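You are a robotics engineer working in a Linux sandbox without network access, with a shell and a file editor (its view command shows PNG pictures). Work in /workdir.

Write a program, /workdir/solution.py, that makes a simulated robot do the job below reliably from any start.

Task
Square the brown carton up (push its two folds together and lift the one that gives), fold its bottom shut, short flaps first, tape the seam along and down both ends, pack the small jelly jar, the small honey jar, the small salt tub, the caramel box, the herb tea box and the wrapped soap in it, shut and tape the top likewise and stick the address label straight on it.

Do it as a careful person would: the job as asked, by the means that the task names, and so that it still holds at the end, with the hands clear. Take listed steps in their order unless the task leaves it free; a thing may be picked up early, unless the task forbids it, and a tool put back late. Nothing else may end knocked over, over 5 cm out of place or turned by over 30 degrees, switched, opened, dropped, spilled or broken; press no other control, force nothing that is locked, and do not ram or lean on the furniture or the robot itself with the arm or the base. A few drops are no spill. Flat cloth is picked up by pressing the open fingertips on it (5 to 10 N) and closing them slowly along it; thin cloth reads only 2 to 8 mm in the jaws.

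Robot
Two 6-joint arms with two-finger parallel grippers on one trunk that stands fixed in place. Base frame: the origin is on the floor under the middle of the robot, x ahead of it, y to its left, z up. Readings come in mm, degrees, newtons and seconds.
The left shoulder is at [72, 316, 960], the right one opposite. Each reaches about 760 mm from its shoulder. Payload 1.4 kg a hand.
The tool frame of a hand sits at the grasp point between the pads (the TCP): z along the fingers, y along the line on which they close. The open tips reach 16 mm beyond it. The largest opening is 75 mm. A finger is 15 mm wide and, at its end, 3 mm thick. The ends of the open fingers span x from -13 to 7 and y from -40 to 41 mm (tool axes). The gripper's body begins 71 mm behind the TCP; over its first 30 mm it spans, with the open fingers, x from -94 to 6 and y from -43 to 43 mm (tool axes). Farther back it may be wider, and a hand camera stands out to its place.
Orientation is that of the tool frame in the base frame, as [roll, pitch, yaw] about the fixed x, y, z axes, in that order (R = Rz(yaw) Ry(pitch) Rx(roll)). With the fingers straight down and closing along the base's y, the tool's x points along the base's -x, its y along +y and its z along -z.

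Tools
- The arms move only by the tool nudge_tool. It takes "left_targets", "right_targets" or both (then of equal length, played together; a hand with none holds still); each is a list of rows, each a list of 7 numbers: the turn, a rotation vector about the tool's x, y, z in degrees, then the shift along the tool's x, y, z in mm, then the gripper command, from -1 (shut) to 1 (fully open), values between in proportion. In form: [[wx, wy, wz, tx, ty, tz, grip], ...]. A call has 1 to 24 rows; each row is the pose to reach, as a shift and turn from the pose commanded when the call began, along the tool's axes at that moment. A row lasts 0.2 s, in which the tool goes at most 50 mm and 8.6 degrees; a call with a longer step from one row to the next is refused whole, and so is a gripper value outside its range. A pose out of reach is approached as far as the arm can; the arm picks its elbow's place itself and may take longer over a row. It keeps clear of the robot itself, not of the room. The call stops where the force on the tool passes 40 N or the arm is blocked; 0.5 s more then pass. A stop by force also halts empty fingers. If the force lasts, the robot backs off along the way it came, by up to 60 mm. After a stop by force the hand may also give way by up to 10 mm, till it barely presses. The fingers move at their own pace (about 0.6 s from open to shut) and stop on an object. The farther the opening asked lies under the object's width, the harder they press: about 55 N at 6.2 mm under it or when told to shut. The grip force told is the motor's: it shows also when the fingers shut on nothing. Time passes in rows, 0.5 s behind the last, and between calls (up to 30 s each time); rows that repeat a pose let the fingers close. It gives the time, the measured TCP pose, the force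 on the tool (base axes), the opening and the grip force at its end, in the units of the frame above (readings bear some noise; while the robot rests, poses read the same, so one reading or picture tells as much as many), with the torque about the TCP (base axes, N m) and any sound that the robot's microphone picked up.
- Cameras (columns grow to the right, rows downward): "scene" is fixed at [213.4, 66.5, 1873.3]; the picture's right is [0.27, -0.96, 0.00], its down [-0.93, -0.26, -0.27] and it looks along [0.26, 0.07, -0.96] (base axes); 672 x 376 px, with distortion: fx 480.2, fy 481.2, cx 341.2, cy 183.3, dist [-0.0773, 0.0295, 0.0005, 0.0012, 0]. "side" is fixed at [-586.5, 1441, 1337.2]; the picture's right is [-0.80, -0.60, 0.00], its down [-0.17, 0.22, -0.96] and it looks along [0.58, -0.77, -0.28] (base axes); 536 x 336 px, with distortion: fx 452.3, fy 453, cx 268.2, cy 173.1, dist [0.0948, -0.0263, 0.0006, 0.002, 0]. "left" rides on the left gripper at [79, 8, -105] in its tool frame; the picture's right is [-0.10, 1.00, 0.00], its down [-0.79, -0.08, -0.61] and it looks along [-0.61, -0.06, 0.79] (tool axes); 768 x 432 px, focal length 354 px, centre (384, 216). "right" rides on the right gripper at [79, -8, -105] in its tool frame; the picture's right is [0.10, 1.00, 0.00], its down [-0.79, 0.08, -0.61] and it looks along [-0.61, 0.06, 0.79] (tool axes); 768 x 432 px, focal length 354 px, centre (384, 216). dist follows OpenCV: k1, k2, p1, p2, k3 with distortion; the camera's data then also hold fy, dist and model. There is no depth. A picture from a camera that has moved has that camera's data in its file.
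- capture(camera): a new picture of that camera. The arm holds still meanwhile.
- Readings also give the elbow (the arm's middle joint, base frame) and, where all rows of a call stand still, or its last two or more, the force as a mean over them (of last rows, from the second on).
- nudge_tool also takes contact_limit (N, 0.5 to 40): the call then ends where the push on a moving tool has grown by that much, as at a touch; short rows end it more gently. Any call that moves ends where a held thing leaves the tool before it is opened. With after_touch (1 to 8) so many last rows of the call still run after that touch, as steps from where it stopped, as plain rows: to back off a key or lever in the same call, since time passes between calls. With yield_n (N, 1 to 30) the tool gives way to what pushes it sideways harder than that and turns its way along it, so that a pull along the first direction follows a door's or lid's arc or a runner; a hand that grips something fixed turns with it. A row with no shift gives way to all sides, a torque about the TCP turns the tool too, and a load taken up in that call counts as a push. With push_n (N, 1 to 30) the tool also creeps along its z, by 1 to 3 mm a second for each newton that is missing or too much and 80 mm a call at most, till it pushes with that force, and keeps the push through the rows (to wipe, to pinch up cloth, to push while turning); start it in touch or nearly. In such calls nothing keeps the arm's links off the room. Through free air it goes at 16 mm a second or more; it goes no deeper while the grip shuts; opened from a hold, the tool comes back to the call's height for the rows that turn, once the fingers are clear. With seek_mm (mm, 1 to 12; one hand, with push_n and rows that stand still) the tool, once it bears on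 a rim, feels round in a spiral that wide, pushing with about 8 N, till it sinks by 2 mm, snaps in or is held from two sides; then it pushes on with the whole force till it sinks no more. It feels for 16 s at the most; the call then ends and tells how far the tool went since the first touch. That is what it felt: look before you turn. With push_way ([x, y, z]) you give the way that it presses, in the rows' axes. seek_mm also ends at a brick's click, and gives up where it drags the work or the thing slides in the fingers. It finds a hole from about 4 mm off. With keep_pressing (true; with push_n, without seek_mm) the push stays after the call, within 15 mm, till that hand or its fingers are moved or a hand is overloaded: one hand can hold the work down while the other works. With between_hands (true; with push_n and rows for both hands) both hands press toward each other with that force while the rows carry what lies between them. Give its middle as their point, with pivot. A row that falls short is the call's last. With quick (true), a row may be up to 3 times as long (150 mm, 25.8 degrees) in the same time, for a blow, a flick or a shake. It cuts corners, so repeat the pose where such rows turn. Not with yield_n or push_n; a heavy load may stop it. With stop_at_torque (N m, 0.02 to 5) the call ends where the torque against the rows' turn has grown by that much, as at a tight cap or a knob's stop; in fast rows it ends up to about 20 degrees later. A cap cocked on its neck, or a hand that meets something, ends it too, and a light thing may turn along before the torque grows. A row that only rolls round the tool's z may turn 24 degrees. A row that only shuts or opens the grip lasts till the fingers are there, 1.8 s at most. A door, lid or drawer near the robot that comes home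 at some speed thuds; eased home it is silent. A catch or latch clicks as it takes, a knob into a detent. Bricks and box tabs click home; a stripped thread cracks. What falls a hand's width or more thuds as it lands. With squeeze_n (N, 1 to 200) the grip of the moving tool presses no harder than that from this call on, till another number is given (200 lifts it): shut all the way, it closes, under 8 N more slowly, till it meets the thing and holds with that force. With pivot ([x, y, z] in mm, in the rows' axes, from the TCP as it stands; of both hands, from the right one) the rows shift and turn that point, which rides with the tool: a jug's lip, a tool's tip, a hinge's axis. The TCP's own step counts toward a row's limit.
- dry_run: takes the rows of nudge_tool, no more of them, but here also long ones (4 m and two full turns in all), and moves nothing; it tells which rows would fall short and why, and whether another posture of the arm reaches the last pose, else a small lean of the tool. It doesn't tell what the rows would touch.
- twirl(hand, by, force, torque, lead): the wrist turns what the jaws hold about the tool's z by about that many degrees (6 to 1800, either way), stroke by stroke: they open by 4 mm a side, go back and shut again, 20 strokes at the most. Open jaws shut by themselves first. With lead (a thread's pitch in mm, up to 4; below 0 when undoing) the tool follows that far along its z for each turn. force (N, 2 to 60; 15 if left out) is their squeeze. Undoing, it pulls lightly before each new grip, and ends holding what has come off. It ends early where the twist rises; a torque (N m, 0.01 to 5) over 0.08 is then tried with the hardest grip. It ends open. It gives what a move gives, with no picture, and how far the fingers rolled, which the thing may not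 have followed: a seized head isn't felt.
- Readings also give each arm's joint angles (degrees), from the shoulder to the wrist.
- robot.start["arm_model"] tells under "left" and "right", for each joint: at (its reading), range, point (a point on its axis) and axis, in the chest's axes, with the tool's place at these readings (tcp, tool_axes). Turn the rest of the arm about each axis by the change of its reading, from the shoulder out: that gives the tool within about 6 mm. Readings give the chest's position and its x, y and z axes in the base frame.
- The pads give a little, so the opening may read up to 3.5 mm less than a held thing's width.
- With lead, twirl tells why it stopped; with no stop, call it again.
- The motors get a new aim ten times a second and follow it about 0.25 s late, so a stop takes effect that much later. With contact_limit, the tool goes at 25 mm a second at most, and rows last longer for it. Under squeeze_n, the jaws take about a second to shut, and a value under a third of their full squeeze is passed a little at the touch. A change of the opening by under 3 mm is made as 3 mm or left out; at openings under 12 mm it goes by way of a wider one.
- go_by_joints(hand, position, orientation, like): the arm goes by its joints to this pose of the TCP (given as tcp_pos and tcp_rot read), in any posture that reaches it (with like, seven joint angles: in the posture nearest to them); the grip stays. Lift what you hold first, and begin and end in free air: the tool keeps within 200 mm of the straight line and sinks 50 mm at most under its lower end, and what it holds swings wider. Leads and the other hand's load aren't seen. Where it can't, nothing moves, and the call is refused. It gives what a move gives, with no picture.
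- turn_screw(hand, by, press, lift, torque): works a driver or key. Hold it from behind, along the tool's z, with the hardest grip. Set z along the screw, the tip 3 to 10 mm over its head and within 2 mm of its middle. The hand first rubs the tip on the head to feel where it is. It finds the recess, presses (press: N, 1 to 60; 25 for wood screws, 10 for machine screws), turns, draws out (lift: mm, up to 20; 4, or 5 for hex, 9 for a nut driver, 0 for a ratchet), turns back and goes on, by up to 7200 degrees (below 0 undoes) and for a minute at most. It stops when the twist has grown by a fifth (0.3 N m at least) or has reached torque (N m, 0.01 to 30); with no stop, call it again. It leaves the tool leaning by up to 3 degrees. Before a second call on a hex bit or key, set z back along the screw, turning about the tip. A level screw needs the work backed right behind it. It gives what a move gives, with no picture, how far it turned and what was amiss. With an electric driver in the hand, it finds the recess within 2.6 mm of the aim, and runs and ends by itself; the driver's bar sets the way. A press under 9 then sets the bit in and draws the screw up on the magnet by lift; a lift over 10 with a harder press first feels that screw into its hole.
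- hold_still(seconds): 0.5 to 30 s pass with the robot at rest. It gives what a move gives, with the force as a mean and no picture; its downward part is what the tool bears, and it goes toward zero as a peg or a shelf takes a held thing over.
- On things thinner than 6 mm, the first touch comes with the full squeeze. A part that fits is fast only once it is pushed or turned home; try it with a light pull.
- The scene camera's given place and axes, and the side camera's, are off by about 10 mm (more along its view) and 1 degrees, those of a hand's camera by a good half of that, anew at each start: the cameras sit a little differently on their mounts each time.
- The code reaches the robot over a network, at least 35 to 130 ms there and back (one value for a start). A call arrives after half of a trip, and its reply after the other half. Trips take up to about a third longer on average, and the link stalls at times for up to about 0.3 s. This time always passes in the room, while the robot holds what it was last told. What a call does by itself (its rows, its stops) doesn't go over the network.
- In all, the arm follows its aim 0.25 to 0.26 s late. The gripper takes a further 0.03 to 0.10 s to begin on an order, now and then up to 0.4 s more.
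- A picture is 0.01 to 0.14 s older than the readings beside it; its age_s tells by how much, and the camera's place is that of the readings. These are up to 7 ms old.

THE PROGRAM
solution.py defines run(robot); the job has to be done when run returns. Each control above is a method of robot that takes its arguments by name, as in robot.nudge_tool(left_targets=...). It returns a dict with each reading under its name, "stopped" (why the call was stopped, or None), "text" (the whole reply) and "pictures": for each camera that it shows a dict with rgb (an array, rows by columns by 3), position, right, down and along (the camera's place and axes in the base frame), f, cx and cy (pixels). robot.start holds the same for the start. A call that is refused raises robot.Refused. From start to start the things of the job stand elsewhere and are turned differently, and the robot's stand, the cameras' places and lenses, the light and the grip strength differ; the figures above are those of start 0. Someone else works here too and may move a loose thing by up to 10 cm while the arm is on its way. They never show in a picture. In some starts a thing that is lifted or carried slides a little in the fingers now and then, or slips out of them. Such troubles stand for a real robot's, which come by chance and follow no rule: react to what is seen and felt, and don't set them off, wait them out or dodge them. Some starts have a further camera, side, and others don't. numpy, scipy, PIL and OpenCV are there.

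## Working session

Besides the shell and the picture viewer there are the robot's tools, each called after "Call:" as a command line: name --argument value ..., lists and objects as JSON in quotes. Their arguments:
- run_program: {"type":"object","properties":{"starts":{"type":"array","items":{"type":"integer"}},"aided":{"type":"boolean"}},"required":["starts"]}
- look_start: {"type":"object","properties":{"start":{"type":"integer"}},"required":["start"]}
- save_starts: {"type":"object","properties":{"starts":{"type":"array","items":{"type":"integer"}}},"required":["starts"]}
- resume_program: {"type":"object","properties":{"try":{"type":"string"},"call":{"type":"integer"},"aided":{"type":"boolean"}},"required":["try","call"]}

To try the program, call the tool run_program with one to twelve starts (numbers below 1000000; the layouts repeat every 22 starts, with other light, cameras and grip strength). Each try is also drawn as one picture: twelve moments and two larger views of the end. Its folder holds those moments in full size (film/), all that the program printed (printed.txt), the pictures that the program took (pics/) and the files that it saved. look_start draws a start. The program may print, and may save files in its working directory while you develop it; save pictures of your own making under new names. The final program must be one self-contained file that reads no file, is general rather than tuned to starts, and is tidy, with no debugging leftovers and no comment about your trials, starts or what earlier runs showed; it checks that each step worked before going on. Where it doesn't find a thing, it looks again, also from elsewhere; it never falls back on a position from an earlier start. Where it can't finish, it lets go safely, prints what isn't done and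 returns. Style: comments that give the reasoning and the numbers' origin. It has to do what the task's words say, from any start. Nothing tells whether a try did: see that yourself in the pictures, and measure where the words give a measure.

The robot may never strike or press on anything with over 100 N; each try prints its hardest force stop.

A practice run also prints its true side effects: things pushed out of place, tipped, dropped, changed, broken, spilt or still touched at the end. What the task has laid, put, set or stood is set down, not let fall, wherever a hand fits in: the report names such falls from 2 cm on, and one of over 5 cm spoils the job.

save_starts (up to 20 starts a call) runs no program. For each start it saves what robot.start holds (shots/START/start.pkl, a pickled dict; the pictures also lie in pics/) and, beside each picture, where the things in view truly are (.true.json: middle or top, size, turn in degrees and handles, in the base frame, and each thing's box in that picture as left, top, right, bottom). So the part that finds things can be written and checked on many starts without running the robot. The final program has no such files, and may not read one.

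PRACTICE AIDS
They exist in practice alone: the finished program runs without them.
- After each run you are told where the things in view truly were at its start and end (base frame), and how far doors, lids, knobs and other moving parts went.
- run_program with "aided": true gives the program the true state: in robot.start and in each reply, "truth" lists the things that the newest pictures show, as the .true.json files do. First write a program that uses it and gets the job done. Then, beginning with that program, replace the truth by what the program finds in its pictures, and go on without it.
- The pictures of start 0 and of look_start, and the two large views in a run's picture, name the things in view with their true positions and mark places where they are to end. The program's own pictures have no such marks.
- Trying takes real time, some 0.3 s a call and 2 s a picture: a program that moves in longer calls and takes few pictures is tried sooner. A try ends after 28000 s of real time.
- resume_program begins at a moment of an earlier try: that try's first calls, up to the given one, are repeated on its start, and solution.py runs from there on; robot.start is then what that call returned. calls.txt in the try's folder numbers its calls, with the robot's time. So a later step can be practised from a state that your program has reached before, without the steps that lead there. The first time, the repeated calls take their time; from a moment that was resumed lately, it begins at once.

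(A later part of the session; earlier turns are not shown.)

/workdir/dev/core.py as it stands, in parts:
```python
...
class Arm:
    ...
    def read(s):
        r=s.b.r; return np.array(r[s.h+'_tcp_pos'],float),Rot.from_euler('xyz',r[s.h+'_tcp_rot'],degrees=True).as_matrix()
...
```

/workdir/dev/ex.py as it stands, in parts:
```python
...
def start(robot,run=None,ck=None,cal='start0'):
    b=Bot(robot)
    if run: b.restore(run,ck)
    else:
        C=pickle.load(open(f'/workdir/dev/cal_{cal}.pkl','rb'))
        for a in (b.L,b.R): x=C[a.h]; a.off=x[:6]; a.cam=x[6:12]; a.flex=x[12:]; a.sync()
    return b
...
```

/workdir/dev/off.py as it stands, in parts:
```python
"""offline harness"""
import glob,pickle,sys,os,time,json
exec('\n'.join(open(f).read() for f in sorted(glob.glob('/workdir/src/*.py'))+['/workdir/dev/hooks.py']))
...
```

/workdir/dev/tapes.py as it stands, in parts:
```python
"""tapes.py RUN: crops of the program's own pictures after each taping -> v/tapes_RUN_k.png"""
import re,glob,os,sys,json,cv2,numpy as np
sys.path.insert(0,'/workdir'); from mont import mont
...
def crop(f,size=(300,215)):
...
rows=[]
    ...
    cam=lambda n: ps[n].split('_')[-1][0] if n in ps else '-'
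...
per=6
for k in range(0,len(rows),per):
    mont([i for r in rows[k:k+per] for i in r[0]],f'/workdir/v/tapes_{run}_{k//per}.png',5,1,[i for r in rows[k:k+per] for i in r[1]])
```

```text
truly, at the start (base frame, mm): brown carton middle [485.0, 225.0, 722.0], turned -90.0 degrees; small jelly jar middle [508.0, 632.0, 751.0], turned -177.0 degrees; brown carton inside top [440.0, 225.0, 798.0], turned -90.0 degrees; small honey jar middle [442.0, 427.0, 751.0], turned -118.0 degrees; small salt tub middle [437.0, 659.0, 750.0], turned 89.0 degrees; caramel box middle [340.0, -223.0, 750.0], turned -92.0 degrees; herb tea box middle [360.0, -93.0, 752.0], turned -134.0 degrees; wrapped soap middle [357.0, -330.0, 737.0], turned -131.0 degrees; address label middle [555.0, 485.0, 795.0], turned -90.0 degrees; brown carton back bottom flap middle [396.0, 75.0, 731.0], turned to 0.0 degrees (shut 90.0, open 0.0); brown carton right bottom flap middle [400.0, 40.0, 724.0], turned to -0.0 degrees (shut 90.0, open 0.0); brown carton back wall middle [485.0, 75.0, 731.0], turned to 178.0 degrees (shut 90.0, open 0.0); brown carton front bottom flap middle [396.0, 225.0, 722.0], turned to 0.0 degrees (shut 90.0, open 0.0); brown carton left bottom flap middle [400.0, 260.0, 728.0], turned to 0.0 degrees (shut 90.0, open 0.0); brown carton back top flap middle [574.0, 75.0, 731.0], turned to 0.0 degrees (shut 90.0, open 0.0); brown carton left wall middle [485.0, 260.0, 728.0], turned to 2.0 degrees (shut 90.0, open 0.0)
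truly, at the end (base frame, mm): brown carton middle [415.0, -52.0, 772.0], turned 148.0 degrees; small jelly jar middle [548.0, 10.0, 758.0], turned 5.0 degrees; brown carton inside top [456.0, 13.0, 728.0], turned 148.0 degrees; small honey jar middle [426.0, 87.0, 758.0], turned 159.0 degrees; small salt tub middle [484.0, 54.0, 753.0], turned -168.0 degrees; caramel box middle [381.0, 17.0, 757.0], turned -26.0 degrees; herb tea box middle [496.0, -58.0, 759.0], turned -121.0 degrees; wrapped soap middle [439.0, -12.0, 740.0], turned 148.0 degrees; address label middle [475.0, 45.0, 825.0], turned -121.0 degrees; brown carton right wall middle [361.0, 74.0, 772.0], turned to 88.8 degrees (shut 90.0, open 0.0); brown carton right top flap middle [393.0, 54.0, 819.0], turned to 90.0 degrees (shut 90.0, open 0.0); brown carton front top flap middle [436.0, -19.0, 823.0], turned to 90.3 degrees (shut 90.0, open 0.0); brown carton back top flap middle [475.0, 48.0, 823.0], turned to 90.3 degrees (shut 90.0, open 0.0); brown carton right bottom flap middle [393.0, 54.0, 725.0], turned to 89.7 degrees (shut 90.0, open 0.0); brown carton back wall middle [495.0, 80.0, 772.0], turned to 91.2 degrees (shut 90.0, open 0.0); label feeder middle [581.0, 485.0, 757.0], turned -90.0 degrees
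truly, parts that move: brown carton back bottom flap turns from 90 (shut) to 0 (open) degrees: 0 at the start, -1.4 to 90.3 on the way, 90 at the end; brown carton right bottom flap turns from 90 (shut) to 0 (open) degrees: -0 at the start, -0 to 116.3 on the way, 89.7 at the end; brown carton back wall turns from 90 (shut) to 0 (open) degrees: 178 at the start, 45 to 178 on the way, 91.2 at the end; brown carton front bottom flap turns from 90 (shut) to 0 (open) degrees: 0 at the start, -0.4 to 90.3 on the way, 90 at the end; brown carton left bottom flap turns from 90 (shut) to 0 (open) degrees: 0 at the start, -5.5 to 116.5 on the way, 89.7 at the end; brown carton back top flap turns from 90 (shut) to 0 (open) degrees: 0 at the start, -2.7 to 90.3 on the way, 90.3 at the end; brown carton left wall turns from 90 (shut) to 0 (open) degrees: 2 at the start, 2 to 135 on the way, 88.8 at the end; brown carton left top flap turns from 90 (shut) to 0 (open) degrees: 0 at the start, 0 to 104.3 on the way, 90 at the end

start 165: the program ran to its end; ended at 1028 s after 786 calls; force stops 0; side effects: none; picture: runs/126_start165/film.png
truly, at the start (base frame, mm): small jelly jar middle [503.0, 304.0, 751.0], turned -26.0 degrees; brown carton inside top [509.0, 89.0, 798.0], turned -100.0 degrees; small honey jar middle [534.0, 448.0, 751.0], turned -176.0 degrees; small salt tub middle [443.0, 480.0, 750.0], turned 1.0 degrees; caramel box middle [431.0, -258.0, 750.0], turned 178.0 degrees; herb tea box middle [385.0, -334.0, 752.0], turned 78.0 degrees; wrapped soap middle [442.0, -435.0, 737.0], turned 12.0 degrees; address label middle [657.0, 318.0, 795.0], turned -59.0 degrees; brown carton back bottom flap middle [439.0, -51.0, 731.0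], turned to 0.0 degrees (shut 90.0, open 0.0); brown carton right bottom flap middle [437.0, -86.0, 724.0], turned to -0.0 degrees (shut 90.0, open 0.0); brown carton back wall middle [527.0, -66.0, 731.0], turned to 178.0 degrees (shut 90.0, open 0.0); brown carton front bottom flap middle [465.0, 97.0, 722.0], turned to 0.0 degrees (shut 90.0, open 0.0); brown carton left bottom flap middle [475.0, 131.0, 728.0], turned to 0.0 degrees (shut 90.0, open 0.0); brown carton back top flap middle [614.0, -81.0, 731.0], turned to 0.0 degrees (shut 90.0, open 0.0); brown carton left wall middle [559.0, 116.0, 728.0], turned to 2.0 degrees (shut 90.0, open 0.0); brown carton front top flap middle [640.0, 66.0, 722.0], turned to 0.0 degrees (shut 90.0, open 0.0)
truly, at the end (base frame, mm): brown carton middle [452.0, -121.0, 772.0], turned 150.0 degrees; small jelly jar middle [579.0, -54.0, 758.0], turned 137.0 degrees; brown carton inside top [491.0, -55.0, 728.0], turned 150.0 degrees; small honey jar middle [465.0, 9.0, 758.0], turned -58.0 degrees; small salt tub middle [527.0, -18.0, 755.0], turned -75.0 degrees; caramel box middle [420.0, -52.0, 757.0], turned -119.0 degrees; herb tea box middle [538.0, -117.0, 759.0], turned 139.0 degrees; wrapped soap middle [483.0, -75.0, 740.0], turned -26.0 degrees; address label middle [511.0, -20.0, 825.0], turned -120.0 degrees; brown carton front top flap middle [471.0, -88.0, 823.0], turned to 90.3 degrees (shut 90.0, open 0.0); brown carton right top flap middle [426.0, -16.0, 819.0], turned to 90.0 degrees (shut 90.0, open 0.0); brown carton right wall middle [393.0, 2.0, 772.0], turned to 88.7 degrees (shut 90.0, open 0.0); brown carton front bottom flap middle [471.0, -88.0, 722.0], turned to 90.0 degrees (shut 90.0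, open 0.0); brown carton left top flap middle [553.0, -92.0, 819.0], turned to 90.0 degrees (shut 90.0, open 0.0); brown carton back top flap middle [507.0, -20.0, 823.0], turned to 90.3 degrees (shut 90.0, open 0.0)
truly, parts that move: brown carton back bottom flap turns from 90 (shut) to 0 (open) degrees: 0 at the start, -1.4 to 90.3 on the way, 90 at the end; brown carton right bottom flap turns from 90 (shut) to 0 (open) degrees: -0 at the start, -0 to 116.5 on the way, 89.7 at the end; brown carton back wall turns from 90 (shut) to 0 (open) degrees: 178 at the start, 45 to 178 on the way, 91.3 at the end; brown carton front bottom flap turns from 90 (shut) to 0 (open) degrees: 0 at the start, -0.3 to 90.3 on the way, 90 at the end; brown carton left bottom flap turns from 90 (shut) to 0 (open) degrees: 0 at the start, -3.7 to 136 on the way, 89.7 at the end; brown carton back top flap turns from 90 (shut) to 0 (open) degrees: 0 at the start, -2.2 to 90.3 on the way, 90.3 at the end; brown carton left wall turns from 90 (shut) to 0 (open) degrees: 2 at the start, 2 to 135 on the way, 88.7 at the end; brown carton front top flap turns from 90 (shut) to 0 (open) degrees: 0 at the start, -2.9 to 90.3 on the way, 90.3 at the end

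start 166: the program ran to its end; ended at 1007 s after 787 calls; force stops 0; side effects: none; picture: runs/126_start166/film.png
truly, at the start (base frame, mm): brown carton middle [344.0, 114.0, 722.0], turned -86.0 degrees; small jelly jar middle [409.0, 344.0, 751.0], turned 69.0 degrees; brown carton inside top [300.0, 112.0, 798.0], turned -86.0 degrees; small honey jar middle [318.0, 343.0, 751.0], turned -179.0 degrees; small salt tub middle [325.0, 498.0, 750.0], turned -127.0 degrees; caramel box middle [338.0, -197.0, 750.0], turned 148.0 degrees; herb tea box middle [325.0, -322.0, 752.0], turned 38.0 degrees; wrapped soap middle [316.0, -418.0, 737.0], turned 86.0 degrees; address label middle [634.0, 353.0, 795.0], turned -98.0 degrees; brown carton back bottom flap middle [265.0, -41.0, 731.0], turned to 0.0 degrees (shut 90.0, open 0.0); brown carton back wall middle [354.0, -35.0, 731.0], turned to 178.0 degrees (shut 90.0, open 0.0); brown carton left wall middle [342.0, 149.0, 728.0], turned to 2.0 degrees (shut 90.0, open 0.0); brown carton left top flap middle [427.0, 155.0, 728.0], turned to 0.0 degrees (shut 90.0, open 0.0); brown carton left bottom flap middle [257.0, 144.0, 728.0], turned to 0.0 degrees (shut 90.0, open 0.0); brown carton front bottom flap middle [256.0, 109.0, 722.0], turned to 0.0 degrees (shut 90.0, open 0.0); brown carton front top flap middle [433.0, 120.0, 722.0], turned to 0.0 degrees (shut 90.0, open 0.0)
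truly, at the end (base frame, mm): brown carton middle [464.0, -126.0, 772.0], turned 150.0 degrees; small jelly jar middle [590.0, -56.0, 758.0], turned -51.0 degrees; brown carton inside top [502.0, -59.0, 728.0], turned 150.0 degrees; small honey jar middle [466.0, 14.0, 758.0], turned 99.0 degrees; small salt tub middle [526.0, -16.0, 753.0], turned 93.0 degrees; caramel box middle [421.0, -60.0, 757.0], turned 155.0 degrees; herb tea box middle [541.0, -130.0, 759.0], turned 60.0 degrees; wrapped soap middle [489.0, -83.0, 740.0], turned 61.0 degrees; address label middle [519.0, -29.0, 825.0], turned -119.0 degrees; brown carton front top flap middle [483.0, -93.0, 823.0], turned to 90.3 degrees (shut 90.0, open 0.0); brown carton right top flap middle [437.0, -21.0, 819.0], turned to 90.0 degrees (shut 90.0, open 0.0); red tape gun middle [557.0, -338.0, 749.0], turned 39.0 degrees; brown carton right wall middle [404.0, -3.0, 772.0], turned to 88.7 degrees (shut 90.0, open 0.0); brown carton front bottom flap middle [483.0, -93.0, 722.0], turned to 90.0 degrees (shut 90.0, open 0.0); brown carton left top flap middle [565.0, -96.0, 819.0], turned to 90.0 degrees (shut 90.0, open 0.0); brown carton back top flap middle [519.0, -24.0, 823.0], turned to 90.3 degrees (shut 90.0, open 0.0)
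truly, parts that move: brown carton back bottom flap turns from 90 (shut) to 0 (open) degrees: 0 at the start, -1.4 to 90.3 on the way, 90 at the end; brown carton back wall turns from 90 (shut) to 0 (open) degrees: 178 at the start, 45 to 178 on the way, 91.3 at the end; brown carton left wall turns from 90 (shut) to 0 (open) degrees: 2 at the start, 2 to 135 on the way, 88.7 at the end; brown carton left top flap turns from 90 (shut) to 0 (open) degrees: 0 at the start, 0 to 104.1 on the way, 90 at the end; brown carton left bottom flap turns from 90 (shut) to 0 (open) degrees: 0 at the start, -3 to 107.6 on the way, 89.7 at the end; brown carton front bottom flap turns from 90 (shut) to 0 (open) degrees: 0 at the start, -1.4 to 90.3 on the way, 90 at the end; brown carton front top flap turns from 90 (shut) to 0 (open) degrees: 0 at the start, -1.8 to 90.3 on the way, 90.3 at the end; brown carton right bottom flap turns from 90 (shut) to 0 (open) degrees: -0 at the start, -0 to 125.3 on the way, 89.8 at the end
```

```bash
cd /workdir && cmp solution.py final_126.py && python3 - <<'E'
import re
s=open('dev/tapes.py').read()
old=s[s.index("    hits="):s.index("per=6")]
new='''    seq=''.join(cam(n) for n in range(max(ps)+1))
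    hits=[m for m in re.finditer(r'-(l)-{1,3}(r)-{1,4}slr(slr)',seq) if m.start()>250]
    print(d,[m.start() for m in hits])
    for k,m in enumerate(hits):
        ns=[m.start(1),m.start(2),m.start(3),m.start(3)+1,m.start(3)+2]
        rows.append(([crop(ps[n]) for n in ns],[f'{d[-3:]} #{k} {t}' for t in('Lpeek','Rpeek','scene','left','right')]))
'''
s=s.replace(old,new).replace('import glob,','import re,glob,').replace("_{k//per}.png',4,1","_{k//per}.png',5,1")
open('dev/tapes.py','w').write(s)
E
python3 dev/tapes.py 126; ls v/tapes_126*; for d in runs/126_start*; do echo $d $(wc -c < $d/printed.txt); done
```

```text
/workdir/runs/126_start154 [359, 765]
/workdir/runs/126_start155 [360, 482, 875]
/workdir/runs/126_start156 [396, 794]
/workdir/runs/126_start157 [352, 744]
/workdir/runs/126_start158 [368, 770]
/workdir/runs/126_start159 [371, 811]
/workdir/runs/126_start160 [359]
/workdir/runs/126_start161 [371, 502, 905]
/workdir/runs/126_start162 [369, 773]
/workdir/runs/126_start164 [354, 754]
/workdir/runs/126_start165 [352, 755]
/workdir/runs/126_start166 [348, 756]
v/tapes_126_0.png
v/tapes_126_1.png
v/tapes_126_2.png
v/tapes_126_3.png
v/tapes_126_4.png
runs/126_start154 0
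runs/126_start155 0
runs/126_start156 0
runs/126_start157 0
runs/126_start158 0
runs/126_start159 0
runs/126_start160 159
runs/126_start161 0
runs/126_start162 0
runs/126_start164 0
runs/126_start165 0
runs/126_start166 0
```

View /workdir/runs/126_start160/film.png

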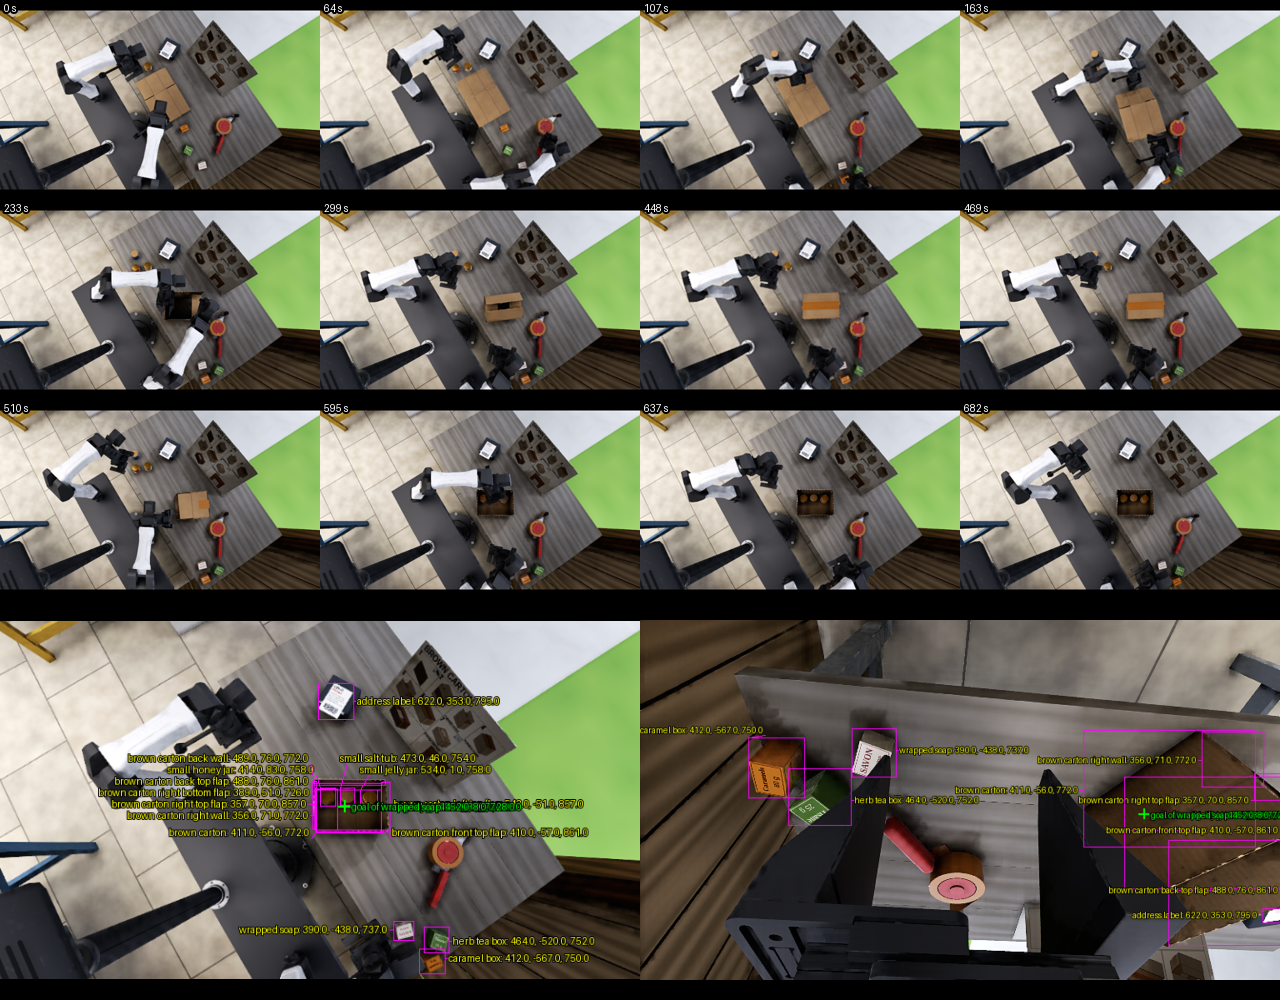

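```bash
cd /workdir && ls src; grep -n "could not be picked" -r src; tail -50 runs/126_start160/calls.txt | cut -c1-200; ls runs/126_start160/pics | grep png | tail -30 | tr '\n' ' '
```

```text
a_geom.py
b_arm.py
c_see.py
d_things.py
e_survey.py
f_carry.py
g_open.py
h_fold.py
i_tape.py
j_turn.py
k_pack.py
l_label.py
z_run.py
src/i_tape.py:54:    raise Failed('the tape gun could not be picked up')
src/f_carry.py:52:    raise Failed(f'the {item.name} could not be picked up')
462 618.8 s nudge_tool
463 618.9 s capture
464 620.5 s nudge_tool
465 625.7 s nudge_tool
466 627.5 s nudge_tool
467 628.3 s nudge_tool
468 628.4 s capture
469 628.5 s capture
470 628.6 s capture
471 633.9 s nudge_tool
472 633.9 s capture
473 634.0 s capture
474 637.2 s nudge_tool
475 637.2 s capture
476 637.3 s capture
477 641.6 s nudge_tool
478 641.7 s capture
479 643.3 s nudge_tool
480 644.7 s nudge_tool
481 645.6 s nudge_tool
482 645.6 s capture
483 647.2 s nudge_tool
484 648.6 s nudge_tool
485 649.5 s nudge_tool
486 649.6 s capture
487 651.2 s nudge_tool
488 652.5 s nudge_tool
489 653.9 s nudge_tool
490 654.7 s nudge_tool
491 655.9 s nudge_tool
492 656.6 s nudge_tool
493 658.0 s nudge_tool
494 660.6 s nudge_tool
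495 660.6 s capture
496 660.7 s capture
497 663.6 s nudge_tool
498 663.7 s capture
499 663.7 s capture
500 665.7 s nudge_tool
501 667.8 s nudge_tool
502 669.2 s nudge_tool
503 671.0 s nudge_tool
504 672.0 s nudge_tool
505 673.1 s nudge_tool
506 674.5 s nudge_tool
507 677.0 s nudge_tool
508 677.0 s capture
509 677.1 s capture
510 679.6 s nudge_tool
511 681.9 s nudge_tool
427_right.png 429_left.png 434_scene.png 435_left.png 436_right.png 451_left.png 456_scene.png 457_left.png 458_right.png 473_left.png 478_scene.png 479_left.png 480_right.png 496_right.png 502_right.png 503_scene.png 504_left.png 506_scene.png 507_right.png 509_scene.png 510_right.png 512_right.png 516_right.png 520_right.png 529_scene.png 530_right.png 532_scene.png 533_right.png 542_scene.png 543_right.png 
```

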